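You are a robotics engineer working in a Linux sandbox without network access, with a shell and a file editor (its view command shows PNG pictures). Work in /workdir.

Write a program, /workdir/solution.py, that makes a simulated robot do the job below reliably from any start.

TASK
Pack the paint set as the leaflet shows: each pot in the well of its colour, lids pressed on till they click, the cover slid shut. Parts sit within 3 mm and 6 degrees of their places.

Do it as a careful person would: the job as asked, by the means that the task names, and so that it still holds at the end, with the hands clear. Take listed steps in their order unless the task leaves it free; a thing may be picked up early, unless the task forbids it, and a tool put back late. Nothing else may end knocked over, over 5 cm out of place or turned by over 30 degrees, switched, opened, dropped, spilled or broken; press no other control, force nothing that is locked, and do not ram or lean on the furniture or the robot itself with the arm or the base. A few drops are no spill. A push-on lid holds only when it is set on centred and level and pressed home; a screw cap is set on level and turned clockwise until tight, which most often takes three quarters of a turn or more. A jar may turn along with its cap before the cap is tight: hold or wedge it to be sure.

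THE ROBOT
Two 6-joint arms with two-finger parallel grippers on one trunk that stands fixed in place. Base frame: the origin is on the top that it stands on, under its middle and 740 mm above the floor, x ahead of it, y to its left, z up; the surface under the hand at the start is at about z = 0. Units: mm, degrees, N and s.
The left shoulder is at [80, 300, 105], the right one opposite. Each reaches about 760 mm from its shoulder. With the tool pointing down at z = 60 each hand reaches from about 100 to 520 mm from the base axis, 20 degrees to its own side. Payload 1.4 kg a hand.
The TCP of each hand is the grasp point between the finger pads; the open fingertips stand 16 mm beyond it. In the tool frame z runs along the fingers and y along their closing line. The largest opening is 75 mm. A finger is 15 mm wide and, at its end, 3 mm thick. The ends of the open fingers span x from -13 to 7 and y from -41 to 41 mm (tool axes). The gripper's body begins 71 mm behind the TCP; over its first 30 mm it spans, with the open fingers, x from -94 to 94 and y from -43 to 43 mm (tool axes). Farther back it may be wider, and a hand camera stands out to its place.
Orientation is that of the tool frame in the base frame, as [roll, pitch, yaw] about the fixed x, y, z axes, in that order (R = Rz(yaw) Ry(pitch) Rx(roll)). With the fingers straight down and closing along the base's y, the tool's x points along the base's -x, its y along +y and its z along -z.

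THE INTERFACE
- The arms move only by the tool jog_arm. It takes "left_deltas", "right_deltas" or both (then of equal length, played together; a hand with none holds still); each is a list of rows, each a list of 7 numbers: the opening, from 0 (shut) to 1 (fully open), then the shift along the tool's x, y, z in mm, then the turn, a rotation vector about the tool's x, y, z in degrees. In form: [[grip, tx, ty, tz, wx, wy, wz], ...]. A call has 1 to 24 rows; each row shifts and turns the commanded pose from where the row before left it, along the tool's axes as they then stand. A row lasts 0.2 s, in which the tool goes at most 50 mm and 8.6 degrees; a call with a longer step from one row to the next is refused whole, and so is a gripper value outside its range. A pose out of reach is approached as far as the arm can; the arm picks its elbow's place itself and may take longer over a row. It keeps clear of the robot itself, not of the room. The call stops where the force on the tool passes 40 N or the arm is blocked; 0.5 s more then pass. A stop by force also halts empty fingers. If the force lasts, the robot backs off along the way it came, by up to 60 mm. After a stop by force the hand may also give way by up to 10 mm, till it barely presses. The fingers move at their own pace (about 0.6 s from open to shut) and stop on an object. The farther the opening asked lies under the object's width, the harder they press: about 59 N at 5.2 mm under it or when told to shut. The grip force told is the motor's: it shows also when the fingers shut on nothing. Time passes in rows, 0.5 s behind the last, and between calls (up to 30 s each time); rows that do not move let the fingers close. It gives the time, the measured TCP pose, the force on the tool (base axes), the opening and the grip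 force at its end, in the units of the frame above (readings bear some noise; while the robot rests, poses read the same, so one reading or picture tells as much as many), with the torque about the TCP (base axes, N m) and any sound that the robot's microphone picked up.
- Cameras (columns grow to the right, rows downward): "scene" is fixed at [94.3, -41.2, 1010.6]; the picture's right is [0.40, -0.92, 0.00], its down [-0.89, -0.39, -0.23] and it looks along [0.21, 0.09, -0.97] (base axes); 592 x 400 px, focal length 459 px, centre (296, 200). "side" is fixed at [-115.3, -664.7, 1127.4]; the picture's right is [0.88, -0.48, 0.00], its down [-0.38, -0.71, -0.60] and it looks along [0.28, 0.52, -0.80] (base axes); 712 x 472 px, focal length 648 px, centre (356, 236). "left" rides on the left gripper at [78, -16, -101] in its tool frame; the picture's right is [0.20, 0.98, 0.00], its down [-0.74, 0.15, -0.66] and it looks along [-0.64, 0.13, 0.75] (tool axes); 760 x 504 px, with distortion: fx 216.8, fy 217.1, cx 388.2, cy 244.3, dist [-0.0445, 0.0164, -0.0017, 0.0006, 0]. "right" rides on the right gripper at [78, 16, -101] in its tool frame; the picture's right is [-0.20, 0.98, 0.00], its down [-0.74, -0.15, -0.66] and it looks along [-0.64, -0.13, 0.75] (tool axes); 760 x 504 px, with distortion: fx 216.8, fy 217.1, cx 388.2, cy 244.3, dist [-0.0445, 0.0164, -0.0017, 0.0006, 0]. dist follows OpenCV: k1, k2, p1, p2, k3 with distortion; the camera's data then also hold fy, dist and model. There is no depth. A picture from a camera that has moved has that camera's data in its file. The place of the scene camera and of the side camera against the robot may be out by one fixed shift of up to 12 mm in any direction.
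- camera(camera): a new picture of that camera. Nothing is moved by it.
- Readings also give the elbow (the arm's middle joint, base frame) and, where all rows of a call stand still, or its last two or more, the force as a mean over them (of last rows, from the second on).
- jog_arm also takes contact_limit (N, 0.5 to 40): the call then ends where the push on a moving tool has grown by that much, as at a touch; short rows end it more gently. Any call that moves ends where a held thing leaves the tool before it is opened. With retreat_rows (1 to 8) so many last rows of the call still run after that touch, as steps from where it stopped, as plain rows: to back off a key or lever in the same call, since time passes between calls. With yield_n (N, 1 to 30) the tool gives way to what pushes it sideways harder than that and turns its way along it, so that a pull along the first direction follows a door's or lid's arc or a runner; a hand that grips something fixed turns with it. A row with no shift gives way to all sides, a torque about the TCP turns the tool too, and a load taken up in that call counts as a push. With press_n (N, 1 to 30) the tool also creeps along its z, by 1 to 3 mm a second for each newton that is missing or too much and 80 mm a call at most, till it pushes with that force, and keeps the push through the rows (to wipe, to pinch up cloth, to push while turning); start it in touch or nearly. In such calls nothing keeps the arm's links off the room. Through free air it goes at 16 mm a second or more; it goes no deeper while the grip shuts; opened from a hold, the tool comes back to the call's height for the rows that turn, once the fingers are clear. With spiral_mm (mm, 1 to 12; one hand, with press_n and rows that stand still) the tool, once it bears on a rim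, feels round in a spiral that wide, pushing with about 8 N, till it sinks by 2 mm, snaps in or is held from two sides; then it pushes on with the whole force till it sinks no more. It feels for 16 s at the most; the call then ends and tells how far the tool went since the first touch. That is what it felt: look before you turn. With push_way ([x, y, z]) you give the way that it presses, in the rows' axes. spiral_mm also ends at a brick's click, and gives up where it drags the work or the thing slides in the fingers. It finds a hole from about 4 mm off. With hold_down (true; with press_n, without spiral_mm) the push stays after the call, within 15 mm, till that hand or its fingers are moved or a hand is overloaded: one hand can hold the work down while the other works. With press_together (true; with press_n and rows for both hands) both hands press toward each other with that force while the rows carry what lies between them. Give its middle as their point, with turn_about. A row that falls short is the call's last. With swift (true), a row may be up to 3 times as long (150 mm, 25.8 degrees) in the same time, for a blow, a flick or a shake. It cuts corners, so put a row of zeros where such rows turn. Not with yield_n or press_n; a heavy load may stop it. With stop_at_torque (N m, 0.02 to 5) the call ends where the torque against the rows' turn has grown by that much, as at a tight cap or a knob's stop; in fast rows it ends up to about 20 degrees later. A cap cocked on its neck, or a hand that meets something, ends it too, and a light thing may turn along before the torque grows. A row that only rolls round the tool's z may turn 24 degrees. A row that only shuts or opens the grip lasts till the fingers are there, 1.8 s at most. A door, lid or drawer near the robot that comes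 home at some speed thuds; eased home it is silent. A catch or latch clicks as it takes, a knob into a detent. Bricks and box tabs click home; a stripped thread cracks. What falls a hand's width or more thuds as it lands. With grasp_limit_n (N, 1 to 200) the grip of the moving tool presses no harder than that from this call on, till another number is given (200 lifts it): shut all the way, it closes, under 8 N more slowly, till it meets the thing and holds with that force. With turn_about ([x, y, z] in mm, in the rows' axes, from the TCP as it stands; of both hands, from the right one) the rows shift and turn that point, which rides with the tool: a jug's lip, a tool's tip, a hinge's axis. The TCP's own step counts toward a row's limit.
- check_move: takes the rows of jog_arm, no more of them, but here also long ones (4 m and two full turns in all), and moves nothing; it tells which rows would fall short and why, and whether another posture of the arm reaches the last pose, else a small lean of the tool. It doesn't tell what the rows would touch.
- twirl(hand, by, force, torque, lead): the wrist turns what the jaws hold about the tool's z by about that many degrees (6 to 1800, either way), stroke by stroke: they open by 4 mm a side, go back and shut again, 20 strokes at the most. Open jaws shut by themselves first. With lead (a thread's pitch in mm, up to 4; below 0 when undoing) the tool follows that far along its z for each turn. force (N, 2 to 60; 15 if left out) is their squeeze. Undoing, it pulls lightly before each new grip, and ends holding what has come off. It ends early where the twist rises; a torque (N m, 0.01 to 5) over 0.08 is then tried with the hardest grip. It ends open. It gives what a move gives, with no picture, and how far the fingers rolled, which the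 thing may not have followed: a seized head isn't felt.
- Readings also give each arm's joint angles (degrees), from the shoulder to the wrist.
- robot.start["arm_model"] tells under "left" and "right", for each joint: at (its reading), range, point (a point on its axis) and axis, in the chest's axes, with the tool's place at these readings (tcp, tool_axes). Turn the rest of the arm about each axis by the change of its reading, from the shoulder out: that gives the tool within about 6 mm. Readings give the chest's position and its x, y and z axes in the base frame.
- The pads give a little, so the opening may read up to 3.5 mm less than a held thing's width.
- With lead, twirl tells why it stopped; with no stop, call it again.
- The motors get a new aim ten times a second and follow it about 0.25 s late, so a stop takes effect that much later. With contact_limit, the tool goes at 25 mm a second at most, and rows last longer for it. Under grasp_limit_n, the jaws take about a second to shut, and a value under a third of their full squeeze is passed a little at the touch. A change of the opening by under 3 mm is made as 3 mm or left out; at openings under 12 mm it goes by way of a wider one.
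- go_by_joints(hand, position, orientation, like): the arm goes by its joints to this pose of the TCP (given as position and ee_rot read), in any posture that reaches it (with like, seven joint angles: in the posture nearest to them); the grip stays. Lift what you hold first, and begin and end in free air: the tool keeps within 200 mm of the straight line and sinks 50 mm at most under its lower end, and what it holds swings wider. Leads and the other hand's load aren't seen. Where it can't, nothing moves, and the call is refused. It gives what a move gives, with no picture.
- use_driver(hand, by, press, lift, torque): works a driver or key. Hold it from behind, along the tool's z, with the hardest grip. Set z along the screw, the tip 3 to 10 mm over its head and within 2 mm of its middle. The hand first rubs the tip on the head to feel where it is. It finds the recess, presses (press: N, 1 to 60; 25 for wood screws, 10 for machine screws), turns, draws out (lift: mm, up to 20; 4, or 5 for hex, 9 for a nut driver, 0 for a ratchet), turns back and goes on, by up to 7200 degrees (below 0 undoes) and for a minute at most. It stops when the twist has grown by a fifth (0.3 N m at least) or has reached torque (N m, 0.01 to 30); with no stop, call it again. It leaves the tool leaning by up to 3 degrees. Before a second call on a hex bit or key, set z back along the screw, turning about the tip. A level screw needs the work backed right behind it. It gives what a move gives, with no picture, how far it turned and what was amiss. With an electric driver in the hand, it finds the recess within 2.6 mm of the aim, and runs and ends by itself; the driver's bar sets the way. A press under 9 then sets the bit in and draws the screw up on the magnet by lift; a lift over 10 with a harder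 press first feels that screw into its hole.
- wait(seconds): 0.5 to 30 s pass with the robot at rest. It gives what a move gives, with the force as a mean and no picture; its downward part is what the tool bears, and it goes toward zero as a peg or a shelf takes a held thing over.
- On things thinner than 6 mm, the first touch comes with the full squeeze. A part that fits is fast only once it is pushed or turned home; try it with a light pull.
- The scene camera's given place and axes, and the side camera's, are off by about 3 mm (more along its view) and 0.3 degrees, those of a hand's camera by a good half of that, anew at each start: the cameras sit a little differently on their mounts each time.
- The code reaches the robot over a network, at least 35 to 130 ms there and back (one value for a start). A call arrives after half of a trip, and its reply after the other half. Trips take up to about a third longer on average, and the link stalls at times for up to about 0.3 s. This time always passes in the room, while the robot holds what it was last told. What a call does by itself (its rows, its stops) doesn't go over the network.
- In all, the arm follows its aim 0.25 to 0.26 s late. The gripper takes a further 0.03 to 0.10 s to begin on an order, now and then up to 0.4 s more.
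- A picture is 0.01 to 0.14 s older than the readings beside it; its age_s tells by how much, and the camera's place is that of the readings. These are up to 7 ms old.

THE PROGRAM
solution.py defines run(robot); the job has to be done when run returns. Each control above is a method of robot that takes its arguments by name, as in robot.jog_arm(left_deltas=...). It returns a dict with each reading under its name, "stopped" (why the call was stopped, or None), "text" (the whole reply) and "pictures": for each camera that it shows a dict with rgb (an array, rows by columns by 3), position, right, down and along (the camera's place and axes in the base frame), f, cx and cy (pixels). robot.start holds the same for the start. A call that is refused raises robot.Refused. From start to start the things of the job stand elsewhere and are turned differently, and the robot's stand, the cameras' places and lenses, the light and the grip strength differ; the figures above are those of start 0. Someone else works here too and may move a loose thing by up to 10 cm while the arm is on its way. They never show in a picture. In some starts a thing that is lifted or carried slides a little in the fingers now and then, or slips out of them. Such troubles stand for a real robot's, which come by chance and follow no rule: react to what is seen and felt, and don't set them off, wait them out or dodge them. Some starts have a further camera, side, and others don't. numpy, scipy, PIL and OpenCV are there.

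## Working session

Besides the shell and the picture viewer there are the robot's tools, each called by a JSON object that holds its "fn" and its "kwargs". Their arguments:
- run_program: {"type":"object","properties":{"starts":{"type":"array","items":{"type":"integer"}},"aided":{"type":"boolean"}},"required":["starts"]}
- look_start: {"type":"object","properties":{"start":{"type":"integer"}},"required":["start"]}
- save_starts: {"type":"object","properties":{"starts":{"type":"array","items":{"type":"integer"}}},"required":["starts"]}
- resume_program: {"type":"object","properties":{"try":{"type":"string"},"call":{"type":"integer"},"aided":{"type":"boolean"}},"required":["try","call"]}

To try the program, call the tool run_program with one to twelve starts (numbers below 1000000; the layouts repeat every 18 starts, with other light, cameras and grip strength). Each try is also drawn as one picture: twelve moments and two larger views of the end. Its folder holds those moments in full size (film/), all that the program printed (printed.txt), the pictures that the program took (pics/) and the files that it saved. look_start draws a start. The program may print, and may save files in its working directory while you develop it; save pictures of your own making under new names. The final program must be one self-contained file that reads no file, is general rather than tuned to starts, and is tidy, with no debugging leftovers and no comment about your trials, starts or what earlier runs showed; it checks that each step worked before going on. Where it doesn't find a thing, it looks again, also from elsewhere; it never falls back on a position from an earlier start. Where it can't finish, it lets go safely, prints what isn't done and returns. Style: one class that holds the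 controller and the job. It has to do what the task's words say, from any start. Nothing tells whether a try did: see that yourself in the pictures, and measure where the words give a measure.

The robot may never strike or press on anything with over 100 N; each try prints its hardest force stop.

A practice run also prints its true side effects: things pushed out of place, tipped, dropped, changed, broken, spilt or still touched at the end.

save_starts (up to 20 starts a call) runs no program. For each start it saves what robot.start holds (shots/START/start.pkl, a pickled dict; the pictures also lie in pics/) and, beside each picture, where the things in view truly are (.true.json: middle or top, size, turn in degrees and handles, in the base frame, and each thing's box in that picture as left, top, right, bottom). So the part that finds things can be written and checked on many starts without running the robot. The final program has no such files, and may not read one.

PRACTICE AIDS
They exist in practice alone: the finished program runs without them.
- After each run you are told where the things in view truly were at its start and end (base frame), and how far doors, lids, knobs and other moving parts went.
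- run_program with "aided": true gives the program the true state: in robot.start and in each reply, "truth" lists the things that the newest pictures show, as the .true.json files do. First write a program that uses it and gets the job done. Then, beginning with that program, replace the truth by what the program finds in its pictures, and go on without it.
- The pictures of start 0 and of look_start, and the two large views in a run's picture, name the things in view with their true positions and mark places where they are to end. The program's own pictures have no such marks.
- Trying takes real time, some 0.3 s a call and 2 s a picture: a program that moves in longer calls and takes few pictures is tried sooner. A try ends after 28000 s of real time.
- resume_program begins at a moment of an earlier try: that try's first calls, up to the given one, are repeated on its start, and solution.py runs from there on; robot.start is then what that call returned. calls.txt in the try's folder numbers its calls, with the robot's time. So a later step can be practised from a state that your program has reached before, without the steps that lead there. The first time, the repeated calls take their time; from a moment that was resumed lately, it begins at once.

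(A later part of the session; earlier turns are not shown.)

{"fn": "run_program", "kwargs": {"starts": [56,58,59,60,62,64,65,67,68,69,70,71]}}

```text
start 56: the program ran to its end; ended at 636 s after 379 calls; force stops 0; side effects: none; picture: runs/024_start56/film.png
truly, at the start (base frame, mm): paint case middle [321.0, -56.0, 26.0], turned 92.0 degrees; long divider middle [300.0, 212.0, 14.0], turned 0.0 degrees; short divider middle [300.0, 177.0, 14.0], turned 0.0 degrees; short divider middle [300.0, 142.0, 14.0], turned 0.0 degrees; short divider middle [300.0, 107.0, 14.0], turned 0.0 degrees; paint pot middle [207.0, -370.0, 16.0], turned -120.0 degrees; paint pot middle [481.0, -31.0, 16.0], turned 176.0 degrees; paint pot middle [472.0, -117.0, 16.0], turned -125.0 degrees; paint pot middle [300.0, -259.0, 16.0], turned 61.0 degrees; chunky brush middle [171.0, -170.0, 6.0], turned -44.0 degrees; sliding cover middle [385.0, -420.0, 10.0], turned 124.0 degrees; pot lid middle [433.0, 80.0, 6.0], turned -133.0 degrees; pot lid middle [98.0, -26.0, 6.0], turned -99.0 degrees; pot lid middle [438.0, -261.0, 6.0], turned -15.0 degrees; pot lid middle [439.0, -178.0, 6.0], turned -164.0 degrees; roof plate middle [325.0, 405.0, 15.0], turned -90.0 degrees
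truly, at the end (base frame, mm): paint case middle [341.0, -47.0, 26.0], turned 166.0 degrees; long divider middle [345.0, -32.0, 21.0], turned -14.0 degrees; short divider middle [383.0, -58.0, 21.0], turned -104.0 degrees; short divider middle [341.0, -47.0, 21.0], turned -104.0 degrees; short divider middle [300.0, -37.0, 21.0], turned -104.0 degrees; paint pot middle [399.0, -82.0, 20.0], turned -73.0 degrees; paint pot middle [358.0, -71.0, 20.0], turned 136.0 degrees; paint pot middle [316.0, -61.0, 20.0], turned -170.0 degrees; paint pot middle [273.0, -51.0, 20.0], turned 34.0 degrees; chunky brush middle [354.0, -12.0, 29.0], turned 166.0 degrees; sliding cover middle [340.0, -47.0, 54.0], turned 166.0 degrees; pot lid middle [399.0, -82.0, 35.0], turned 155.0 degrees; pot lid middle [316.0, -61.0, 35.0], turned 128.0 degrees; pot lid middle [273.0, -51.0, 35.0], turned -25.0 degrees; pot lid middle [358.0, -71.0, 35.0], turned 167.0 degrees; large raindrop piece middle [247.0, -605.0, 141.0], turned -105.0 degrees
379 The paint set is packed.
379 real 930

start 58: the program ran to its end; ended at 535 s after 299 calls; force stops 0; side effects: none; picture: runs/024_start58/film.png
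truly, at the start (base frame, mm): paint case middle [391.0, 25.0, 26.0], turned -154.0 degrees; long divider middle [300.0, 312.0, 14.0], turned 0.0 degrees; short divider middle [300.0, 277.0, 14.0], turned 0.0 degrees; short divider middle [300.0, 242.0, 14.0], turned 0.0 degrees; short divider middle [300.0, 207.0, 14.0], turned 0.0 degrees; paint pot middle [430.0, -252.0, 16.0], turned -174.0 degrees; paint pot middle [54.0, -138.0, 16.0], turned -14.0 degrees; paint pot middle [122.0, -63.0, 16.0], turned 40.0 degrees; paint pot middle [453.0, -126.0, 16.0], turned -20.0 degrees; chunky brush middle [91.0, 177.0, 6.0], turned -168.0 degrees; sliding cover middle [306.0, -292.0, 10.0], turned 93.0 degrees; pot lid middle [70.0, 130.0, 6.0], turned 4.0 degrees; pot lid middle [379.0, -154.0, 6.0], turned 122.0 degrees; pot lid middle [214.0, -128.0, 6.0], turned -140.0 degrees; pot lid middle [212.0, -65.0, 6.0], turned -75.0 degrees; umbrella piece middle [363.0, -506.0, 141.0], turned -70.0 degrees
truly, at the end (base frame, mm): paint case middle [390.0, 27.0, 26.0], turned -154.0 degrees; long divider middle [383.0, 42.0, 21.0], turned 26.0 degrees; short divider middle [428.0, 47.0, 21.0], turned -64.0 degrees; short divider middle [390.0, 28.0, 21.0], turned -64.0 degrees; short divider middle [351.0, 9.0, 21.0], turned -64.0 degrees; paint pot middle [457.0, 38.0, 20.0], turned -147.0 degrees; paint pot middle [54.0, -138.0, 16.0], turned -14.0 degrees; paint pot middle [122.0, -63.0, 16.0], turned 40.0 degrees; paint pot middle [453.0, -126.0, 16.0], turned -20.0 degrees; chunky brush middle [91.0, 177.0, 6.0], turned -168.0 degrees; sliding cover middle [306.0, -292.0, 10.0], turned 93.0 degrees; pot lid middle [70.0, 130.0, 6.0], turned 4.0 degrees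; pot lid middle [379.0, -154.0, 6.0], turned 122.0 degrees; pot lid middle [214.0, -128.0, 6.0], turned -140.0 degrees; pot lid middle [212.0, -65.0, 6.0], turned -75.0 degrees; large raindrop piece middle [247.0, -505.0, 141.0], turned -105.0 degrees
185 yellow pot: the yellow pot or the case is nowhere to be seen
218 yellow pot: the yellow pot or the case is nowhere to be seen
245 yellow pot: the yellow pot or the case is nowhere to be seen
272 yellow pot: the yellow pot or the case is nowhere to be seen
299 yellow pot: the yellow pot or the case is nowhere to be seen
299 Not done: yellow pot, green pot, blue pot, brush, lid of the red pot, lid of the yellow pot, lid of the green pot, lid of the blue pot, cover
299 real 636

start 59: the program ran to its end; ended at 1095 s after 573 calls; force stops 0; side effects: none; picture: runs/024_start59/film.png
truly, at the start (base frame, mm): paint case middle [392.0, -42.0, 26.0], turned 7.0 degrees; long divider middle [300.0, 212.0, 14.0], turned 0.0 degrees; short divider middle [300.0, 177.0, 14.0], turned 0.0 degrees; short divider middle [300.0, 142.0, 14.0], turned 0.0 degrees; short divider middle [300.0, 107.0, 14.0], turned 0.0 degrees; paint pot middle [230.0, -191.0, 16.0], turned 133.0 degrees; paint pot middle [411.0, -167.0, 16.0], turned 44.0 degrees; paint pot middle [307.0, -171.0, 16.0], turned -164.0 degrees; paint pot middle [303.0, -263.0, 16.0], turned 172.0 degrees; chunky brush middle [126.0, -43.0, 6.0], turned -123.0 degrees; sliding cover middle [310.0, -429.0, 10.0], turned -7.0 degrees; pot lid middle [240.0, -1.0, 6.0], turned -15.0 degrees; pot lid middle [403.0, 80.0, 6.0], turned -8.0 degrees; pot lid middle [182.0, -257.0, 6.0], turned 34.0 degrees; pot lid middle [464.0, -284.0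, 6.0], turned -27.0 degrees; roof plate middle [325.0, 405.0, 15.0], turned -90.0 degrees
truly, at the end (base frame, mm): paint case middle [291.0, -209.0, 26.0], turned 1.0 degrees; long divider middle [291.0, -225.0, 21.0], turned 1.0 degrees; short divider middle [248.0, -210.0, 21.0], turned 91.0 degrees; short divider middle [291.0, -209.0, 21.0], turned 91.0 degrees; short divider middle [334.0, -208.0, 21.0], turned 91.0 degrees; paint pot middle [225.0, -190.0, 20.0], turned -42.0 degrees; paint pot middle [268.0, -189.0, 20.0], turned -143.0 degrees; paint pot middle [311.0, -188.0, 20.0], turned -12.0 degrees; paint pot middle [354.0, -188.0, 20.0], turned -13.0 degrees; chunky brush middle [288.0, -246.0, 29.0], turned 1.0 degrees; sliding cover middle [397.0, -207.0, 54.0], turned -179.0 degrees; pot lid middle [225.0, -190.0, 35.0], turned 20.0 degrees; pot lid middle [268.0, -189.0, 35.0], turned 102.0 degrees; pot lid middle [354.0, -188.0, 35.0], turned -133.0 degrees; pot lid middle [311.0, -188.0, 35.0], turned 142.0 degrees; cap bead middle [187.0, 510.0, 9.0], turned -90.0 degrees
312 lid of the red pot: the lid of the red pot does not go into its place
381 lid of the yellow pot: the lid of the yellow pot does not go into its place
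476 cover: the cover does not go into its place
505 cover: the cover does not go into its place
515 cover: the cover is not where it was
547 cover: no arm can bring the cover to its place
573 cover: no arm can bring the cover to its place
573 Not done: cover
573 real 1682

start 60: the program ran to its end; ended at 855 s after 489 calls; force stops 0; side effects: none; picture: runs/024_start60/film.png
truly, at the start (base frame, mm): paint case middle [288.0, -302.0, 26.0], turned -91.0 degrees; long divider middle [300.0, -38.0, 14.0], turned 0.0 degrees; short divider middle [300.0, -73.0, 14.0], turned 0.0 degrees; short divider middle [300.0, -108.0, 14.0], turned 0.0 degrees; short divider middle [300.0, -143.0, 14.0], turned 0.0 degrees; paint pot middle [479.0, -265.0, 16.0], turned -109.0 degrees; paint pot middle [147.0, -170.0, 16.0], turned -117.0 degrees; paint pot middle [404.0, -336.0, 16.0], turned 164.0 degrees; paint pot middle [473.0, -417.0, 16.0], turned 148.0 degrees; chunky brush middle [245.0, -469.0, 6.0], turned -3.0 degrees; sliding cover middle [265.0, -677.0, 10.0], turned -13.0 degrees; pot lid middle [131.0, -420.0, 6.0], turned -77.0 degrees; pot lid middle [415.0, -223.0, 6.0], turned 128.0 degrees; pot lid middle [558.0, -533.0, 6.0], turned 134.0 degrees; pot lid middle [311.0, -541.0, 6.0], turned 79.0 degrees; night light base middle [300.0, 335.0, 9.0], turned -90.0 degrees
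truly, at the end (base frame, mm): paint case middle [297.0, -250.0, 26.0], turned -91.0 degrees; long divider middle [280.0, -250.0, 21.0], turned 89.0 degrees; short divider middle [297.0, -207.0, 21.0], turned -1.0 degrees; short divider middle [296.0, -250.0, 21.0], turned -1.0 degrees; short divider middle [295.0, -293.0, 21.0], turned -1.0 degrees; paint pot middle [318.0, -185.0, 20.0], turned -19.0 degrees; paint pot middle [317.0, -229.0, 20.0], turned -47.0 degrees; paint pot middle [316.0, -271.0, 20.0], turned 74.0 degrees; paint pot middle [316.0, -315.0, 20.0], turned 73.0 degrees; chunky brush middle [259.0, -250.0, 29.0], turned -91.0 degrees; sliding cover middle [297.0, -252.0, 54.0], turned 89.0 degrees; pot lid middle [316.0, -315.0, 35.0], turned -168.0 degrees; pot lid middle [318.0, -185.0, 35.0], turned 37.0 degrees; pot lid middle [316.0, -271.0, 35.0], turned -168.0 degrees; pot lid middle [317.0, -229.0, 35.0], turned -147.0 degrees; large raindrop piece middle [247.0, -855.0, 141.0], turned -105.0 degrees
108 long divider: the long divider does not go into its place
383 lid of the blue pot: the lid of the blue pot is not where it was
448 cover: the cover does not go into its place
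489 The paint set is packed.
489 real 1362

start 62: the program ran to its end; ended at 608 s after 376 calls; force stops 0; side effects: none; picture: runs/024_start62/film.png
truly, at the start (base frame, mm): paint case middle [286.0, -56.0, 26.0], turned -101.0 degrees; long divider middle [300.0, 212.0, 14.0], turned 0.0 degrees; short divider middle [300.0, 177.0, 14.0], turned 0.0 degrees; short divider middle [300.0, 142.0, 14.0], turned 0.0 degrees; short divider middle [300.0, 107.0, 14.0], turned 0.0 degrees; paint pot middle [102.0, -99.0, 16.0], turned -176.0 degrees; paint pot middle [412.0, -121.0, 16.0], turned 178.0 degrees; paint pot middle [417.0, 4.0, 16.0], turned -148.0 degrees; paint pot middle [195.0, -209.0, 16.0], turned 85.0 degrees; chunky brush middle [468.0, -132.0, 6.0], turned 95.0 degrees; sliding cover middle [428.0, -420.0, 10.0], turned -74.0 degrees; pot lid middle [374.0, -207.0, 6.0], turned 65.0 degrees; pot lid middle [114.0, -205.0, 6.0], turned 104.0 degrees; pot lid middle [291.0, -296.0, 6.0], turned 172.0 degrees; pot lid middle [365.0, -267.0, 6.0], turned -111.0 degrees; roof plate middle [325.0, 405.0, 15.0], turned -90.0 degrees
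truly, at the end (base frame, mm): paint case middle [303.0, -38.0, 26.0], turned -104.0 degrees; long divider middle [287.0, -33.0, 21.0], turned -104.0 degrees; short divider middle [313.0, 4.0, 21.0], turned -14.0 degrees; short divider middle [302.0, -37.0, 21.0], turned -14.0 degrees; short divider middle [292.0, -79.0, 21.0], turned -14.0 degrees; paint pot middle [338.0, 20.0, 20.0], turned 168.0 degrees; paint pot middle [327.0, -22.0, 20.0], turned -136.0 degrees; paint pot middle [317.0, -64.0, 20.0], turned -117.0 degrees; paint pot middle [306.0, -106.0, 20.0], turned 163.0 degrees; chunky brush middle [267.0, -28.0, 29.0], turned -104.0 degrees; sliding cover middle [303.0, -39.0, 54.0], turned -104.0 degrees; pot lid middle [317.0, -64.0, 35.0], turned 126.0 degrees; pot lid middle [306.0, -106.0, 35.0], turned -165.0 degrees; pot lid middle [338.0, 20.0, 35.0], turned -112.0 degrees; pot lid middle [327.0, -22.0, 35.0], turned -35.0 degrees; large raindrop piece middle [247.0, -605.0, 141.0], turned -105.0 degrees
336 cover: the cover does not go into its place
376 The paint set is packed.
376 real 926

start 64: the program ran to its end; ended at 713 s after 430 calls; force stops 0; side effects: none; picture: runs/024_start64/film.png
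truly, at the start (base frame, mm): paint case middle [365.0, -35.0, 26.0], turned -104.0 degrees; long divider middle [300.0, 212.0, 14.0], turned 0.0 degrees; short divider middle [300.0, 177.0, 14.0], turned 0.0 degrees; short divider middle [300.0, 142.0, 14.0], turned 0.0 degrees; short divider middle [300.0, 107.0, 14.0], turned 0.0 degrees; paint pot middle [413.0, -212.0, 16.0], turned -71.0 degrees; paint pot middle [244.0, -96.0, 16.0], turned 160.0 degrees; paint pot middle [136.0, 68.0, 16.0], turned -16.0 degrees; paint pot middle [268.0, -207.0, 16.0], turned 83.0 degrees; chunky brush middle [130.0, -40.0, 8.0], turned -175.0 degrees; sliding cover middle [328.0, -345.0, 10.0], turned -85.0 degrees; pot lid middle [172.0, -267.0, 6.0], turned -105.0 degrees; pot lid middle [7.0, -112.0, 6.0], turned 44.0 degrees; pot lid middle [382.0, -484.0, 6.0], turned 65.0 degrees; pot lid middle [209.0, -194.0, 6.0], turned 177.0 degrees; roof plate middle [325.0, 405.0, 15.0], turned -90.0 degrees
truly, at the end (base frame, mm): paint case middle [223.0, -165.0, 26.0], turned -16.0 degrees; long divider middle [218.0, -181.0, 21.0], turned -16.0 degrees; short divider middle [181.0, -153.0, 21.0], turned 74.0 degrees; short divider middle [222.0, -165.0, 21.0], turned 74.0 degrees; short divider middle [264.0, -177.0, 21.0], turned 74.0 degrees; paint pot middle [166.0, -128.0, 20.0], turned 82.0 degrees; paint pot middle [207.0, -140.0, 20.0], turned -54.0 degrees; paint pot middle [249.0, -151.0, 20.0], turned 73.0 degrees; chunky brush middle [211.0, -201.0, 29.0], turned -16.0 degrees; sliding cover middle [317.0, -192.0, 54.0], turned -16.0 degrees; pot lid middle [249.0, -151.0, 35.0], turned 70.0 degrees; pot lid middle [207.0, -140.0, 35.0], turned 164.0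 degrees; pot lid middle [290.0, -163.0, 35.0], turned -146.0 degrees; pot lid middle [166.0, -128.0, 35.0], turned -17.0 degrees; large raindrop piece middle [247.0, -605.0, 141.0], turned -105.0 degrees; cap bead middle [187.0, 560.0, 9.0], turned -90.0 degrees
332 cover: the cover does not go into its place
359 cover: the cover does not go into its place
388 cover: the cover does not go into its place
398 cover: the cover is not where it was
430 cover: the cover or the case is nowhere to be seen
430 Not done: cover
430 real 1181

start 65: the program ran to its end; ended at 600 s after 379 calls; force stops 0; side effects: none; picture: runs/024_start65/film.png
truly, at the start (base frame, mm): paint case middle [308.0, -130.0, 26.0], turned -92.0 degrees; long divider middle [300.0, 112.0, 14.0], turned 0.0 degrees; short divider middle [300.0, 77.0, 14.0], turned 0.0 degrees; short divider middle [300.0, 42.0, 14.0], turned 0.0 degrees; short divider middle [300.0, 7.0, 14.0], turned 0.0 degrees; paint pot middle [199.0, -341.0, 16.0], turned -161.0 degrees; paint pot middle [429.0, -27.0, 16.0], turned 36.0 degrees; paint pot middle [418.0, -216.0, 16.0], turned 72.0 degrees; paint pot middle [310.0, -464.0, 16.0], turned 125.0 degrees; chunky brush middle [314.0, -285.0, 6.0], turned 29.0 degrees; sliding cover middle [152.0, -463.0, 10.0], turned -3.0 degrees; pot lid middle [442.0, -140.0, 6.0], turned 16.0 degrees; pot lid middle [130.0, -189.0, 6.0], turned 134.0 degrees; pot lid middle [123.0, -2.0, 6.0], turned -55.0 degrees; pot lid middle [428.0, -440.0, 6.0], turned 42.0 degrees; roof plate middle [325.0, 305.0, 15.0], turned -90.0 degrees
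truly, at the end (base frame, mm): paint case middle [304.0, -104.0, 26.0], turned -95.0 degrees; long divider middle [288.0, -103.0, 21.0], turned -95.0 degrees; short divider middle [308.0, -61.0, 21.0], turned -5.0 degrees; short divider middle [304.0, -104.0, 21.0], turned -5.0 degrees; short divider middle [300.0, -147.0, 21.0], turned -5.0 degrees; paint pot middle [330.0, -41.0, 20.0], turned -14.0 degrees; paint pot middle [326.0, -84.0, 20.0], turned 94.0 degrees; paint pot middle [323.0, -127.0, 20.0], turned 140.0 degrees; paint pot middle [319.0, -170.0, 20.0], turned -125.0 degrees; chunky brush middle [267.0, -100.0, 29.0], turned -95.0 degrees; sliding cover middle [305.0, -106.0, 54.0], turned 85.0 degrees; pot lid middle [330.0, -41.0, 35.0], turned 72.0 degrees; pot lid middle [323.0, -127.0, 35.0], turned 40.0 degrees; pot lid middle [319.0, -170.0, 35.0], turned -45.0 degrees; pot lid middle [326.0, -84.0, 35.0], turned 143.0 degrees; large raindrop piece middle [247.0, -705.0, 141.0], turned -105.0 degrees
339 cover: the cover does not go into its place
379 The paint set is packed.
379 real 884

start 67: the program ran to its end; ended at 559 s after 314 calls; force stops 0; side effects: none; picture: runs/024_start67/film.png
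truly, at the start (base frame, mm): paint case middle [349.0, 104.0, 26.0], turned -179.0 degrees; long divider middle [300.0, 312.0, 14.0], turned 0.0 degrees; short divider middle [300.0, 277.0, 14.0], turned 0.0 degrees; short divider middle [300.0, 242.0, 14.0], turned 0.0 degrees; short divider middle [300.0, 207.0, 14.0], turned 0.0 degrees; paint pot middle [213.0, -137.0, 16.0], turned 64.0 degrees; paint pot middle [241.0, 0.0, 16.0], turned -143.0 degrees; paint pot middle [487.0, -91.0, 16.0], turned -110.0 degrees; paint pot middle [74.0, -83.0, 16.0], turned -100.0 degrees; chunky brush middle [351.0, -129.0, 6.0], turned 73.0 degrees; sliding cover middle [327.0, -338.0, 10.0], turned -29.0 degrees; pot lid middle [175.0, 166.0, 6.0], turned 23.0 degrees; pot lid middle [197.0, -76.0, 6.0], turned -56.0 degrees; pot lid middle [477.0, 14.0, 6.0], turned 179.0 degrees; pot lid middle [439.0, -175.0, 6.0], turned 137.0 degrees; umbrella piece middle [363.0, -506.0, 141.0], turned -70.0 degrees
truly, at the end (base frame, mm): paint case middle [347.0, 105.0, 26.0], turned -179.0 degrees; long divider middle [346.0, 121.0, 21.0], turned 1.0 degrees; short divider middle [389.0, 106.0, 21.0], turned -89.0 degrees; short divider middle [347.0, 105.0, 21.0], turned -89.0 degrees; short divider middle [304.0, 104.0, 21.0], turned -89.0 degrees; paint pot middle [412.0, 86.0, 20.0], turned 140.0 degrees; paint pot middle [369.0, 85.0, 20.0], turned -65.0 degrees; paint pot middle [326.0, 84.0, 20.0], turned -79.0 degrees; paint pot middle [74.0, -83.0, 16.0], turned -100.0 degrees; chunky brush middle [351.0, -129.0, 6.0], turned 73.0 degrees; sliding cover middle [327.0, -338.0, 10.0], turned -29.0 degrees; pot lid middle [175.0, 166.0, 6.0], turned 23.0 degrees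; pot lid middle [197.0, -76.0, 6.0], turned -56.0 degrees; pot lid middle [477.0, 14.0, 6.0], turned 179.0 degrees; pot lid middle [439.0, -175.0, 6.0], turned 137.0 degrees; large raindrop piece middle [247.0, -505.0, 141.0], turned -105.0 degrees
200 blue pot: the blue pot or the case is nowhere to be seen
233 blue pot: the blue pot or the case is nowhere to be seen
260 blue pot: the blue pot or the case is nowhere to be seen
287 blue pot: the blue pot or the case is nowhere to be seen
314 blue pot: the blue pot or the case is nowhere to be seen
314 Not done: blue pot, brush, lid of the red pot, lid of the yellow pot, lid of the green pot, lid of the blue pot, cover
314 real 689

start 68: the program ran to its end; ended at 558 s after 344 calls; force stops 0; side effects: none; picture: runs/024_start68/film.png
truly, at the start (base frame, mm): paint case middle [296.0, -247.0, 26.0], turned -89.0 degrees; long divider middle [300.0, 12.0, 14.0], turned 0.0 degrees; short divider middle [300.0, -23.0, 14.0], turned 0.0 degrees; short divider middle [300.0, -58.0, 14.0], turned 0.0 degrees; short divider middle [300.0, -93.0, 14.0], turned 0.0 degrees; paint pot middle [123.0, -526.0, 16.0], turned 76.0 degrees; paint pot middle [424.0, -176.0, 16.0], turned -169.0 degrees; paint pot middle [131.0, -401.0, 16.0], turned 7.0 degrees; paint pot middle [245.0, -391.0, 16.0], turned 179.0 degrees; chunky brush middle [118.0, -127.0, 6.0], turned -112.0 degrees; sliding cover middle [386.0, -612.0, 10.0], turned -77.0 degrees; pot lid middle [141.0, -306.0, 6.0], turned 113.0 degrees; pot lid middle [132.0, -184.0, 6.0], turned -63.0 degrees; pot lid middle [329.0, -436.0, 6.0], turned -47.0 degrees; pot lid middle [409.0, -268.0, 6.0], turned 24.0 degrees; roof plate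 middle [325.0, 205.0, 15.0], turned -90.0 degrees
truly, at the end (base frame, mm): paint case middle [293.0, -247.0, 26.0], turned -89.0 degrees; long divider middle [277.0, -247.0, 21.0], turned 91.0 degrees; short divider middle [292.0, -204.0, 21.0], turned 1.0 degrees; short divider middle [293.0, -247.0, 21.0], turned 1.0 degrees; short divider middle [294.0, -290.0, 21.0], turned 1.0 degrees; paint pot middle [312.0, -181.0, 20.0], turned -115.0 degrees; paint pot middle [313.0, -226.0, 20.0], turned -96.0 degrees; paint pot middle [314.0, -268.0, 20.0], turned -85.0 degrees; paint pot middle [314.0, -311.0, 20.0], turned -59.0 degrees; chunky brush middle [256.0, -246.0, 29.0], turned -89.0 degrees; sliding cover middle [386.0, -612.0, 10.0], turned -77.0 degrees; pot lid middle [141.0, -306.0, 6.0], turned 113.0 degrees; pot lid middle [314.0, -268.0, 35.0], turned 12.0 degrees; pot lid middle [313.0, -226.0, 35.0], turned 74.0 degrees; pot lid middle [312.0, -181.0, 35.0], turned -49.0 degrees; large raindrop piece middle [247.0, -805.0, 141.0], turned -105.0 degrees
176 yellow pot: the yellow pot does not go into its place
327 lid of the blue pot: the right arm stopped short (out of reach)
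328 lid of the blue pot: the right arm stopped short (out of reach)
329 lid of the blue pot: the right arm stopped short (out of reach)
330 lid of the blue pot: the right arm stopped short (out of reach)
331 lid of the blue pot: the right arm stopped short (out of reach)
332 lid of the blue pot: the right arm stopped short (out of reach)
333 lid of the blue pot: the right arm stopped short (out of reach)
334 lid of the blue pot: the right arm stopped short (out of reach)
335 lid of the blue pot: the right arm stopped short (out of reach)
336 lid of the blue pot: the right arm stopped short (out of reach)
337 lid of the blue pot: the right arm stopped short (out of reach)
338 lid of the blue pot: the right arm stopped short (out of reach)
339 lid of the blue pot: the right arm stopped short (out of reach)
340 lid of the blue pot: the right arm stopped short (out of reach)
341 lid of the blue pot: the right arm stopped short (out of reach)
342 lid of the blue pot: the right arm stopped short (out of reach)
344 Not done: lid of the blue pot, cover
344 real 830

start 69: the program ran to its end; ended at 1043 s after 558 calls; force stops 0; side effects: none; picture: runs/024_start69/film.png
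truly, at the start (base frame, mm): paint case middle [369.0, 61.0, 26.0], turned -179.0 degrees; long divider middle [300.0, 312.0, 14.0], turned 0.0 degrees; short divider middle [300.0, 277.0, 14.0], turned 0.0 degrees; short divider middle [300.0, 242.0, 14.0], turned 0.0 degrees; short divider middle [300.0, 207.0, 14.0], turned 0.0 degrees; paint pot middle [188.0, -103.0, 16.0], turned 41.0 degrees; paint pot middle [406.0, -110.0, 16.0], turned 101.0 degrees; paint pot middle [225.0, -162.0, 16.0], turned -31.0 degrees; paint pot middle [231.0, -40.0, 16.0], turned 172.0 degrees; chunky brush middle [96.0, -105.0, 6.0], turned -108.0 degrees; sliding cover middle [376.0, -296.0, 10.0], turned -4.0 degrees; pot lid middle [154.0, 145.0, 6.0], turned -61.0 degrees; pot lid middle [223.0, -221.0, 6.0], turned 135.0 degrees; pot lid middle [462.0, -117.0, 6.0], turned -118.0 degrees; pot lid middle [286.0, -173.0, 6.0], turned 24.0 degrees; umbrella piece middle [363.0, -506.0, 141.0], turned -70.0 degrees
truly, at the end (base frame, mm): paint case middle [355.0, -108.0, 26.0], turned 169.0 degrees; long divider middle [358.0, -92.0, 21.0], turned -11.0 degrees; short divider middle [397.0, -116.0, 21.0], turned -101.0 degrees; short divider middle [355.0, -107.0, 21.0], turned -101.0 degrees; short divider middle [313.0, -99.0, 21.0], turned -101.0 degrees; paint pot middle [415.0, -140.0, 20.0], turned 102.0 degrees; paint pot middle [373.0, -132.0, 20.0], turned 135.0 degrees; paint pot middle [330.0, -123.0, 20.0], turned 32.0 degrees; paint pot middle [288.0, -114.0, 20.0], turned -140.0 degrees; chunky brush middle [364.0, -71.0, 29.0], turned 169.0 degrees; sliding cover middle [225.0, -79.0, 53.0], turned -14.0 degrees; pot lid middle [330.0, -123.0, 35.0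], turned -57.0 degrees; pot lid middle [415.0, -140.0, 35.0], turned -161.0 degrees; pot lid middle [288.0, -114.0, 35.0], turned 67.0 degrees; pot lid middle [373.0, -132.0, 35.0], turned 72.0 degrees; large raindrop piece middle [247.0, -505.0, 141.0], turned -105.0 degrees
393 lid of the blue pot: the lid of the blue pot does not go into its place
446 cover: the cover does not go into its place
477 cover: the cover does not go into its place
515 cover: the cover does not go into its place
525 cover: the cover is not where it was
558 cover: no arm can bring the cover to its place
558 Not done: cover
558 real 1605

start 70: the program ran to its end; ended at 684 s after 402 calls; force stops 0; side effects: none; picture: runs/024_start70/film.png
truly, at the start (base frame, mm): paint case middle [299.0, -30.0, 26.0], turned -88.0 degrees; long divider middle [300.0, 212.0, 14.0], turned 0.0 degrees; short divider middle [300.0, 177.0, 14.0], turned 0.0 degrees; short divider middle [300.0, 142.0, 14.0], turned 0.0 degrees; short divider middle [300.0, 107.0, 14.0], turned 0.0 degrees; paint pot middle [110.0, 86.0, 16.0], turned 178.0 degrees; paint pot middle [492.0, -379.0, 16.0], turned -12.0 degrees; paint pot middle [480.0, -66.0, 16.0], turned -7.0 degrees; paint pot middle [184.0, -347.0, 16.0], turned 26.0 degrees; chunky brush middle [449.0, 95.0, 6.0], turned -61.0 degrees; sliding cover middle [310.0, -410.0, 10.0], turned -93.0 degrees; pot lid middle [239.0, -240.0, 6.0], turned -92.0 degrees; pot lid middle [295.0, -200.0, 6.0], turned 139.0 degrees; pot lid middle [427.0, -195.0, 6.0], turned 44.0 degrees; pot lid middle [363.0, -266.0, 6.0], turned -12.0 degrees; roof plate middle [325.0, 405.0, 15.0], turned -90.0 degrees
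truly, at the end (base frame, mm): paint case middle [297.0, -25.0, 26.0], turned -88.0 degrees; long divider middle [281.0, -26.0, 21.0], turned -89.0 degrees; short divider middle [296.0, 17.0, 21.0], turned 2.0 degrees; short divider middle [297.0, -25.0, 21.0], turned 2.0 degrees; short divider middle [298.0, -68.0, 21.0], turned 2.0 degrees; paint pot middle [315.0, 40.0, 20.0], turned 162.0 degrees; paint pot middle [316.0, -3.0, 20.0], turned 92.0 degrees; paint pot middle [318.0, -46.0, 20.0], turned 56.0 degrees; paint pot middle [319.0, -90.0, 20.0], turned 81.0 degrees; chunky brush middle [260.0, -27.0, 29.0], turned -89.0 degrees; sliding cover middle [297.0, -27.0, 54.0], turned -88.0 degrees; pot lid middle [315.0, 40.0, 35.0], turned 13.0 degrees; pot lid middle [319.0, -90.0, 35.0], turned -144.0 degrees; pot lid middle [318.0, -46.0, 35.0], turned 119.0 degrees; pot lid middle [316.0, -3.0, 35.0], turned 80.0 degrees; large raindrop piece middle [247.0, -605.0, 141.0], turned -105.0 degrees
194 yellow pot: the yellow pot does not go into its place
402 The paint set is packed.
402 real 1031

start 71: the program ran to its end; ended at 832 s after 501 calls; force stops 0; side effects: none; picture: runs/024_start71/film.png
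truly, at the start (base frame, mm): paint case middle [341.0, -384.0, 26.0], turned 106.0 degrees; long divider middle [300.0, -88.0, 14.0], turned 0.0 degrees; short divider middle [300.0, -123.0, 14.0], turned 0.0 degrees; short divider middle [300.0, -158.0, 14.0], turned 0.0 degrees; short divider middle [300.0, -193.0, 14.0], turned 0.0 degrees; paint pot middle [268.0, -525.0, 16.0], turned -98.0 degrees; paint pot middle [481.0, -396.0, 16.0], turned -62.0 degrees; paint pot middle [557.0, -545.0, 16.0], turned 82.0 degrees; paint pot middle [212.0, -458.0, 16.0], turned -171.0 degrees; chunky brush middle [64.0, -544.0, 6.0], turned -74.0 degrees; sliding cover middle [239.0, -727.0, 10.0], turned -158.0 degrees; pot lid middle [141.0, -395.0, 6.0], turned 92.0 degrees; pot lid middle [471.0, -272.0, 6.0], turned 72.0 degrees; pot lid middle [216.0, -584.0, 6.0], turned 153.0 degrees; pot lid middle [444.0, -548.0, 6.0], turned 71.0 degrees; night light base middle [300.0, 285.0, 9.0], turned -90.0 degrees
truly, at the end (base frame, mm): paint case middle [411.0, -339.0, 26.0], turned -178.0 degrees; long divider middle [410.0, -323.0, 21.0], turned 2.0 degrees; short divider middle [454.0, -337.0, 21.0], turned -88.0 degrees; short divider middle [411.0, -338.0, 21.0], turned -87.0 degrees; short divider middle [368.0, -340.0, 21.0], turned -87.0 degrees; paint pot middle [476.0, -356.0, 20.0], turned -52.0 degrees; paint pot middle [433.0, -358.0, 20.0], turned -106.0 degrees; paint pot middle [389.0, -360.0, 20.0], turned 98.0 degrees; paint pot middle [347.0, -362.0, 20.0], turned -122.0 degrees; chunky brush middle [409.0, -301.0, 29.0], turned -178.0 degrees; sliding cover middle [409.0, -339.0, 54.0], turned -178.0 degrees; pot lid middle [389.0, -360.0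, 35.0], turned 73.0 degrees; pot lid middle [433.0, -358.0, 35.0], turned 103.0 degrees
187 yellow pot: the yellow pot does not go into its place
229 yellow pot: the yellow pot does not go into its place
431 cover: the cover does not go into its place
460 cover: the cover does not go into its place
501 The paint set is packed.
501 real 1379
```

```bash
cd /workdir; for s in 62 65 64 69; do echo == $s; sed -n '/# mark cover/,/>>/p' runs/024_start$s/dev.txt | grep -v "locate\|spot cover" | cut -c1-135; done
```

```text
== 62
315 # mark cover
315 == cover right lean 12 hold 0 val 0.93 from [ 433 -424    0  106] goal None case [ 290  -55    0 -100]
323   load 246 0.96 [ 0.3  0.1 -0.1  0.  -0.2  0. ] slid 0 w 13.1
325   watch [169.    3.7  24.8  -0.1   0.4   0. ] case 763 0.87 2.6 | load 245 0.96 [ 0.2  0.  -0.1 -0.  -0.1  0.1] slid 0 w 13.1 trim 
327   watch [169.2  -2.2   6.7  -0.9  -1.5  -0.1] case 736 0.84 0.6 | load 245 0.94 [ 0.2  0.1 -0.1 -0.  -0.2  0.1] slid 0 w 13.1 trim 
328   push [168.1  -1.2   5.2  -0.5  -0.8   0.2] F [3.0, 1.3, 2.6]
329   watch [167.6  -1.6   5.6  -0.6  -0.6   0.3] case 741 0.83 1.0 | load 245 0.96 [ 0.1  0.  -0.1 -0.2  0.1  0.1] slid 0 w 13.1 trim 
330   push [150.2  -1.    4.6  -0.9  -1.4   0.4] F [-1.9, -5.0, 3.9]
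331   spot case OK 755 0.84 [-6.5 -0.5  0.5 -0.1  0.1 -0. ] z -1.5
332   push [116.1   0.3   3.7  -0.6  -1.6   0.1] F [-1.9, -4.8, 0.9]
333   spot case OK 684 0.75 [ 7.6  1.8  0.7 -0.   0.2 -4.1] z -0.7
334   push [88.1  2.8  6.5 -0.1 -5.4  0.5] F [-0.6, -12.0, 4.2]
335   spot case OK 577 0.71 [-6.7  2.1  1.2 -0.3  0.3  0.5] z 0.4
336   push [182.   -0.4   2.5  -0.1  -0.5  -0. ] F [1.9, 2.6, 0.6]
336 >> cover: the cover does not go into its place
== 65
319 # mark cover
319 == cover right lean 6 hold 0 val 0.95 from [ 155 -464    0   -3] goal None case [ 308 -126    0  -91]
328   load 242 0.23 [ -0.3   6.1 -12.4  16.4   0.2   0.2] slid 64 w 14.1
330   spot case OK 956 0.74 [-0.2 -3.7 -1.2 -0.2 -0.2  0.2] z -0.7
330   watch [169.8   6.3  33.1   1.    1.9  -0.3] case 956 0.75 4.1 | load 247 0.53 [-0.6  0.5 10.8  0.5  1.4 -0.1] slid 51 w 13.3 trim
332   watch [168.6  -2.5   9.4  -0.4  -0.4  -0.3] case 779 0.76 0.5 | load 245 0.96 [ 0.4  0.   0.1  0.   0.2 -0. ] slid -0 w 13.3 trim
333   push [168.7  -2.1   5.   -0.3  -0.3  -0.3] F [1.2, -1.0, 4.4]
334   watch [168.6  -2.5   4.9  -0.4  -0.3  -0.3] case 758 0.77 0.5 | load 242 0.96 [ 0.3 -0.   0.1 -0.1  0.2 -0.1] slid 1 w 13.3 trim 
335   push [149.2  -2.9   4.8  -0.8  -0.4   0.9] F [-1.3, -2.8, 2.1]
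336   spot case OK 805 0.76 [-5.6  0.3  0.6  0.1  0.2 -1.2] z -0.1
337   push [131.9  -0.3   8.   -0.6  -2.7   2.9] F [2.5, -7.8, 4.7]
338   spot case OK 793 0.76 [-19.6   1.2   0.5   0.1   0.3  -2.3] z 0.4
339   push [181.4  -4.    3.3  -0.8   0.3   0.1] F [4.1, 1.7, 0.9]
339 >> cover: the cover does not go into its place
== 64
311 # mark cover
311 == cover right lean 12 hold 0 val 0.95 from [ 328 -345    0   95] goal None case [ 361  -32   -1 -103]
319   load 244 0.97 [ 0.1 -0.3  0.6 -0.1 -0.1 -0.4] slid 1 w 13.3
321   watch [166.8   1.1  20.2  -0.3   0.4  -0.9] case 714 0.81 3.5 | load 244 0.96 [-0.  -0.3  0.6 -0.2 -0.1 -0.4] slid 1 w 13.3 trim 
323   watch [169.5  -2.    7.8  -0.7  -1.4  -0. ] case 718 0.79 0.4 | load 244 0.96 [ 0.1 -0.3  0.6 -0.2 -0.  -0.4] slid 1 w 13.3 trim 
324   push [167.9  -1.7   4.1  -1.   -1.1   0.1] F [1.5, -0.6, 5.5]
325   watch [167.2  -2.    4.3  -1.1  -0.6   0.2] case 724 0.79 0.8 | load 239 0.97 [-0.4 -0.3  0.6 -0.4  0.4 -0.4] slid 2 w 12.9 trim 
326   push [148.3   0.7   3.   -0.2  -1.4  -0.1] F [-2.6, -2.3, 0.7]
328   push [112.6   0.5   1.9  -0.3  -0.7  -0.4] F [-1.3, -2.4, -0.6]
330   push [60.6  2.4  1.  -0.  -0.4 -0.2] F [-2.9, -3.4, -1.8]
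331   spot case OK 522 0.82 [-21.2   3.2  -0.    0.1  -0.1  -0.6] z -1.0
332   push [183.4   0.4   0.4  -0.3  -0.5   0.3] F [3.6, 2.8, 1.2]
332 >> cover: the cover does not go into its place
== 69
421 # mark cover
421 == cover right lean 12 hold 1 val 0.81 from [ 385 -290    0  176] goal None case [ 364   51    0 -179]
423 == cover right lean 12 hold 1 val 0.81 from [ 361 -305    1  176] goal None case [ 364   51    0 -179]
431   load 248 0.97 [-0.3 -0.5  1.1 -0.2  0.5 -0.2] slid 2 w 13.2
433   watch [167.    1.9  18.4   0.8   0.2  -0.3] case 836 0.86 3.6 | load 247 0.94 [-0.1 -0.5  1.2 -0.2  0.5 -0.2] slid 3 w 13.2 trim 
435   watch [169.2  -0.    8.    0.6  -1.1   0.6] case 929 0.83 2.8 | load 247 0.93 [-0.1 -0.5  1.2 -0.2  0.4 -0.2] slid 2 w 13.2 trim 
436   push [167.6  -0.8   2.4  -0.1  -0.9  -0.1] F [1.9, 5.3, 2.8]
437   watch [167.9  -0.9   1.7  -0.   -1.1   0. ] case 932 0.82 0.8 | load 248 0.93 [-0.3 -0.4  1.2 -0.2  0.3 -0.1] slid 3 w 13.2 trim 
438   push [146.4   0.3   1.2   0.4  -0.8   0. ] F [-2.6, -3.7, -2.5]
440   push [109.5   0.5   0.6   0.2  -0.2   0.1] F [-2.5, -4.2, -1.6]
442   push [63.8 -0.8  0.2  0.3 -0.7  0.4] F [-8.8, -9.8, -2.9]
443   spot case OK 505 0.85 [-8.4 -1.1 -1.5  0.2 -0.1  0.4] z -1.7
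444   push [21.5 -1.5  0.7  0.2 -0.3  0.3] F [-6.2, -4.3, -3.1]
445   spot case OK 334 0.88 [-24.9  -1.8  -0.4   0.2   0.2   0.7] z -2.3
446   push [178.7  -2.2   2.   -0.4   1.1  -0.4] F [2.4, 5.0, 3.0]
446 >> cover: the cover does not go into its place
```

```bash
cd /workdir; for s in 68 70 71; do echo == $s; sed -n '/# mark yellow pot/,/>>/p' runs/024_start$s/dev.txt | grep -v "locate" | head -19| cut -c1-135; done; echo; sed -n '/# mark lid of the blue/,+8p' runs/024_start68/dev.txt | cut -c1-330; grep -h "!!" runs/024*/dev.txt | grep -v "None snap \[\]" | cut -c1-250 | head -8
```

```text
== 68
144 # mark yellow pot
144 == yellow pot right lean 12 hold 0 val 0.96 from [ 426 -177    0    0] goal None case [ 295 -246    0  -89]
146   spot yellow pot OK 84 0.71 [-3.3  0.3  2.2 -0.   0.1 -0. ] z 2.2
148   spot yellow pot OK 84 0.88 [ 0.3  0.7 -1.1 -0.2 -0.6  0. ] z 1.1
152   load 62 0.94 [ 1.1 -0.   0.   0.1  0.1  0. ] slid 3 w 28.7
154   watch [-0.2  1.5 63.7 -0.1 -0.3 -0.1] case 709 0.91 0.8 | load 62 0.86 [ 0.5 -0.1  0.7 -0.2  0.2 -0. ] slid 3 w 28.7 trim [0.  0.
156   watch [-0.8  1.  10.6  0.5  0.2  0. ] case 638 0.86 0.5 | load 48 0.86 [ 0.6 -0.6  0.5 -0.5  0.  -0. ] slid 3 w 28.7 trim [0.3 0.
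157   push [-1.2  0.8  1.6  0.4  0.3 -0.1] F [0.2, 0.4, 7.8]
158   watch [-2.   0.5  2.9  0.8  0.3 -0. ] case 617 0.86 0.9 | load 41 0.76 [-0.1 -0.1  1.  -0.  -0.  -0. ] slid 2 w 28.7 trim [0.3 0.
160   watch [-1.7 -1.2 12.4  0.3  0.1 -0.1] case 643 0.87 0.8 | load 49 0.92 [-0.4  0.   1.2  0.1 -0.   0. ] slid 1 w 28.7 trim [-0.1  
161   push [-0.2 -1.3  8.1 -0.1  0.2 -0.1] F [2.2, -1.8, 12.4]
162   wiggle (3, 3, 0) [-0.2 -2.8  7.9 -1.2 -0.3  0. ] F [2.7, 0.7, 7.0]
163   wiggle (4.5, 4.5, 0) [ 0.  -6.3  8.  -1.8 -0.3  0. ] F [0.8, -0.3, 6.9]
164   watch [ 0.9 -6.1  8.6 -2.  -0.5  0.2] case 616 0.87 1.0 | load 47 0.72 [-0.4  0.   1.1  0.  -0.2  0. ] slid 7 w 28.7 trim [-0.1  
166   watch [-0.8  0.8  9.   0.6  0.4 -0.2] case 628 0.87 1.4 | load 47 0.81 [-0.  -0.1  0.6 -0.  -0.  -0. ] slid 3 w 28.7 trim [0.2 0.
167   push [-1.4  0.5  7.5  0.4  0.2 -0.3] F [3.6, 0.7, 10.9]
168   wiggle (3, 3, 0) [-1.  -0.5  7.8 -0.3 -0.2 -0.1] F [2.7, 0.8, 5.5]
169   wiggle (4.5, 4.5, 0) [-0.1 -3.   7.9 -0.8 -0.1 -0. ] F [2.1, 1.9, 5.3]
170   watch [ 0.8 -2.1  8.4 -0.6 -0.3  0.2] case 624 0.86 1.6 | load 48 0.69 [-0.5  0.2  1.   0.2 -0.2  0. ] slid 10 w 28.7 trim [0.2 0
== 70
154 # mark yellow pot
154 == yellow pot right lean 12 hold 0 val 0.87 from [ 475 -387    0    0] goal None case [306 -26  -1 -88]
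160   spot yellow pot OK 84 0.85 [-8.8 -0.6  0.7 -0.7 -0.4 -0. ] z 0.7
162   spot yellow pot OK 84 0.97 [-0.1 -0.6 -2.4  0.1 -0.1  0. ] z -1.6
166   load 60 0.92 [-0.2  0.  -0.4 -0.2  0.3 -0. ] slid 2 w 28.8
168   spot case OK 713 0.92 [  6.2 -27.4   0.2   0.   -0.5  -0.2] z -0.3
168   watch [  5.5 -26.3  59.1   0.4   0.    0.4] case 713 0.92 28.4 | load 59 0.95 [-0.3  0.  -0.4 -0.2  0.3 -0. ] slid 2 w 28.8 trim 
170   watch [-0.2  1.4 63.1  0.2  0.4  0.2] case 711 0.92 0.8 | load 60 0.94 [-0.2 -0.3 -0.5 -0.6  0.4 -0. ] slid 4 w 28.8 trim [2.1 1.
172   watch [-0.1 -0.  13.1  1.2  0.   0.1] case 624 0.93 1.2 | load 48 0.8 [ 0.2  0.2 -0.3  0.1 -0.1  0. ] slid 5 w 28.8 trim [1.9 1.7
173   push [ 1.6 -0.4  7.6  0.1 -0.5 -0.1] F [0.6, -0.6, 7.0]
174   wiggle (3, 3, 0) [ 1.8 -1.   8.3 -0.3 -0.6 -0.2] F [1.3, 0.2, 2.9]
175   wiggle (4.5, 4.5, 0) [ 3.7 -2.5  8.3 -0.5 -0.8 -0.1] F [4.3, 5.3, 4.4]
176   watch [ 2.2 -4.   8.5 -0.8 -0.8 -0.3] case 598 0.91 1.6 | load 46 0.83 [-0.4 -0.   0.  -0.1 -0.1 -0. ] slid 9 w 28.8 trim [1.9 1.
178   watch [ 0.2  0.5 13.   0.1  0.3  0.1] case 617 0.93 0.5 | load 49 0.74 [-0.4  0.   0.  -0.2 -0.1 -0. ] slid 7 w 28.8 trim [2.1 1.
179   push [ 0.9 -1.3  7.7 -0.2 -0.3  0.1] F [1.8, 1.3, 8.4]
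180   wiggle (3, 3, 0) [ 2.4 -0.8  8.6 -0.6 -1.1 -0.2] F [4.6, 4.3, 5.9]
181   wiggle (4.5, 4.5, 0) [ 2.8 -1.3  8.4 -0.5 -1.  -0.1] F [1.7, 2.3, 3.7]
182   watch [ 2.9 -1.6  8.4 -0.3 -1.1 -0. ] case 602 0.92 0.4 | load 47 0.77 [-0.4  0.   0.  -0.1 -0.1 -0. ] slid 8 w 28.8 trim [2.1 1.
184   watch [ 3.1  2.4 10.8  0.8 -5.   0.2] case 611 0.92 0.9 | load 46 0.65 [ 2.4  0.5  0.5  0.2 -5.2  0. ] slid 13 w 28.8 trim [2.5 1
== 71
153 # mark yellow pot
153 == yellow pot right lean 18 hold 0 val 0.91 from [ 489 -392    0    0] goal None case [ 332 -348   -1 -164]
155   spot yellow pot OK 82 0.74 [-5.7 -6.8  1.2 -0.1  0.1  0. ] z 1.2
157   spot yellow pot OK 69 0.83 [-0.7 -0.5 -0.5  0.2  0.3  0. ] z 0.6
161   load 57 0.93 [ 2.2 -0.1  1.5 -0.1 -0.2 -0. ] slid 9 w 28.7
163   watch [-0.2  0.1 63.   0.1  0.1  0.3] case 700 0.93 1.7 | load 57 0.79 [ 2.  -0.2  1.5 -0.3 -0.1 -0. ] slid 7 w 28.7 trim [0.3 0.
165   watch [-3.4  1.7 11.2  0.4  0.9  0. ] case 634 0.91 0.5 | load 41 0.76 [ 0.9 -0.1  2.1 -0.3  0.  -0. ] slid 3 w 28.7 trim [ 1.1 -
166   push [-3.   2.3  7.2  0.4  0.9  0.1] F [2.0, -0.4, 11.5]
167   wiggle (3, 3, 0) [-1.1  0.7  2.2  0.3  0.3 -0.1] F [4.0, -2.6, 3.1]
168   wiggle (4.5, 4.5, 0) [-1.3  1.2  2.3  0.1  0.3 -0. ] F [5.9, -2.2, 2.9]
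169   watch [-3.5  0.8  4.5  0.3 -0.3 -0.3] case 601 0.88 1.5 | load 35 0.75 [-1.3  0.7  4.2 -0.1 -0.6  0. ] slid 15 w 28.7 trim [ 1.1 
171   watch [-1.1  0.6 11.5  0.3  0.5 -0.1] case 623 0.9 0.2 | load 42 0.69 [-0.2 -0.1  0.2 -0.   0.2 -0. ] slid -1 w 28.7 trim [ 1.4 -
172   push [ 0.3 -0.2  9.8  0.   0.   0.1] F [1.3, -0.8, 13.6]
173   wiggle (3, 3, 0) [ 0.7 -0.3  9.9 -0.2 -0.5  0.1] F [1.1, -2.5, 6.8]
174   wiggle (4.5, 4.5, 0) [ 0.8 -0.4  9.9 -0.3 -0.7 -0.2] F [1.6, -0.7, 7.3]
175   watch [ 0.5 -0.3 10.2 -0.4 -0.7 -0.2] case 622 0.85 0.6 | load 41 0.59 [ 0.  -0.  -0.  -0.2  0.2 -0. ] slid 0 w 28.7 trim [ 1.4 -
177   watch [-1.   0.5 10.8  0.2  0.5  0.2] case 620 0.89 0.9 | load 41 0.63 [ 0.  -0.3 -0.1 -0.1  0.2 -0. ] slid 0 w 28.7 trim [ 1.9 -
178   push [ 0.9  0.1  9.4 -0.1 -0.   0.1] F [1.1, 0.1, 12.0]
179   wiggle (3, 3, 0) [ 1.4  0.4  9.7  0.  -0.5  0. ] F [1.7, -1.3, 6.0]

321 # mark lid of the blue pot
321 == lid of the blue pot right lean -32 hold 0 val 0.03 from [ 143 -309    0    0] goal [ 165 -330    0  -75] case [ 295 -246    0  -89]
324   spot lid of the blue pot OK 66 0.98 [-4.9 -1.7 -4.3 -0.4  0.9 -0. ] z -4.3
326   spot lid of the blue pot OK 62 0.97 [ 0.7  0.2  1.2  0.4 -1.  -0. ] z -3.0
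327   !! jog_arm None None ["right hand out of reach, approached as far as the arm can: row 1 (row 1: the arm would meet the robot's body; short by 6.0 mm and 1.0 degrees)"]
327 >> lid of the blue pot: the right arm stopped short (out of reach)
328   !! jog_arm None None ["right hand out of reach, approached as far as the arm can: row 1 (row 1: the arm would meet the robot's body; short by 12.0 mm and 1.0 degrees)"]
328 >> lid of the blue pot: the right arm stopped short (out of reach)
329   !! jog_arm None None ["right hand out of reach, approached as far as the arm can: row 1 (row 1: the arm would meet the robot's body; short by 14.0 mm and 1.0 degrees)"]
327   !! jog_arm None None ["right hand out of reach, approached as far as the arm can: row 1 (row 1: the arm would meet the robot's body; short by 6.0 mm and 1.0 degrees)"]
328   !! jog_arm None None ["right hand out of reach, approached as far as the arm can: row 1 (row 1: the arm would meet the robot's body; short by 12.0 mm and 1.0 degrees)"]
329   !! jog_arm None None ["right hand out of reach, approached as far as the arm can: row 1 (row 1: the arm would meet the robot's body; short by 14.0 mm and 1.0 degrees)"]
330   !! jog_arm None None ["right hand out of reach, approached as far as the arm can: row 1 (row 1: the arm would meet the robot's body; short by 14.0 mm and 1.0 degrees)"]
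331   !! jog_arm None None ["right hand out of reach, approached as far as the arm can: row 1 (row 1: the arm would meet the robot's body; short by 14.0 mm and 1.0 degrees)"]
332   !! jog_arm None None ["right hand out of reach, approached as far as the arm can: row 1 (row 1: the arm would meet the robot's body; short by 14.0 mm and 1.0 degrees)"]
333   !! jog_arm None None ["right hand out of reach, approached as far as the arm can: row 1 (row 1: the arm would meet the robot's body; short by 14.0 mm and 1.0 degrees)"]
334   !! jog_arm None None ["right hand out of reach, approached as far as the arm can: row 1 (row 1: the arm would meet the robot's body; short by 14.0 mm and 1.0 degrees)"]
```

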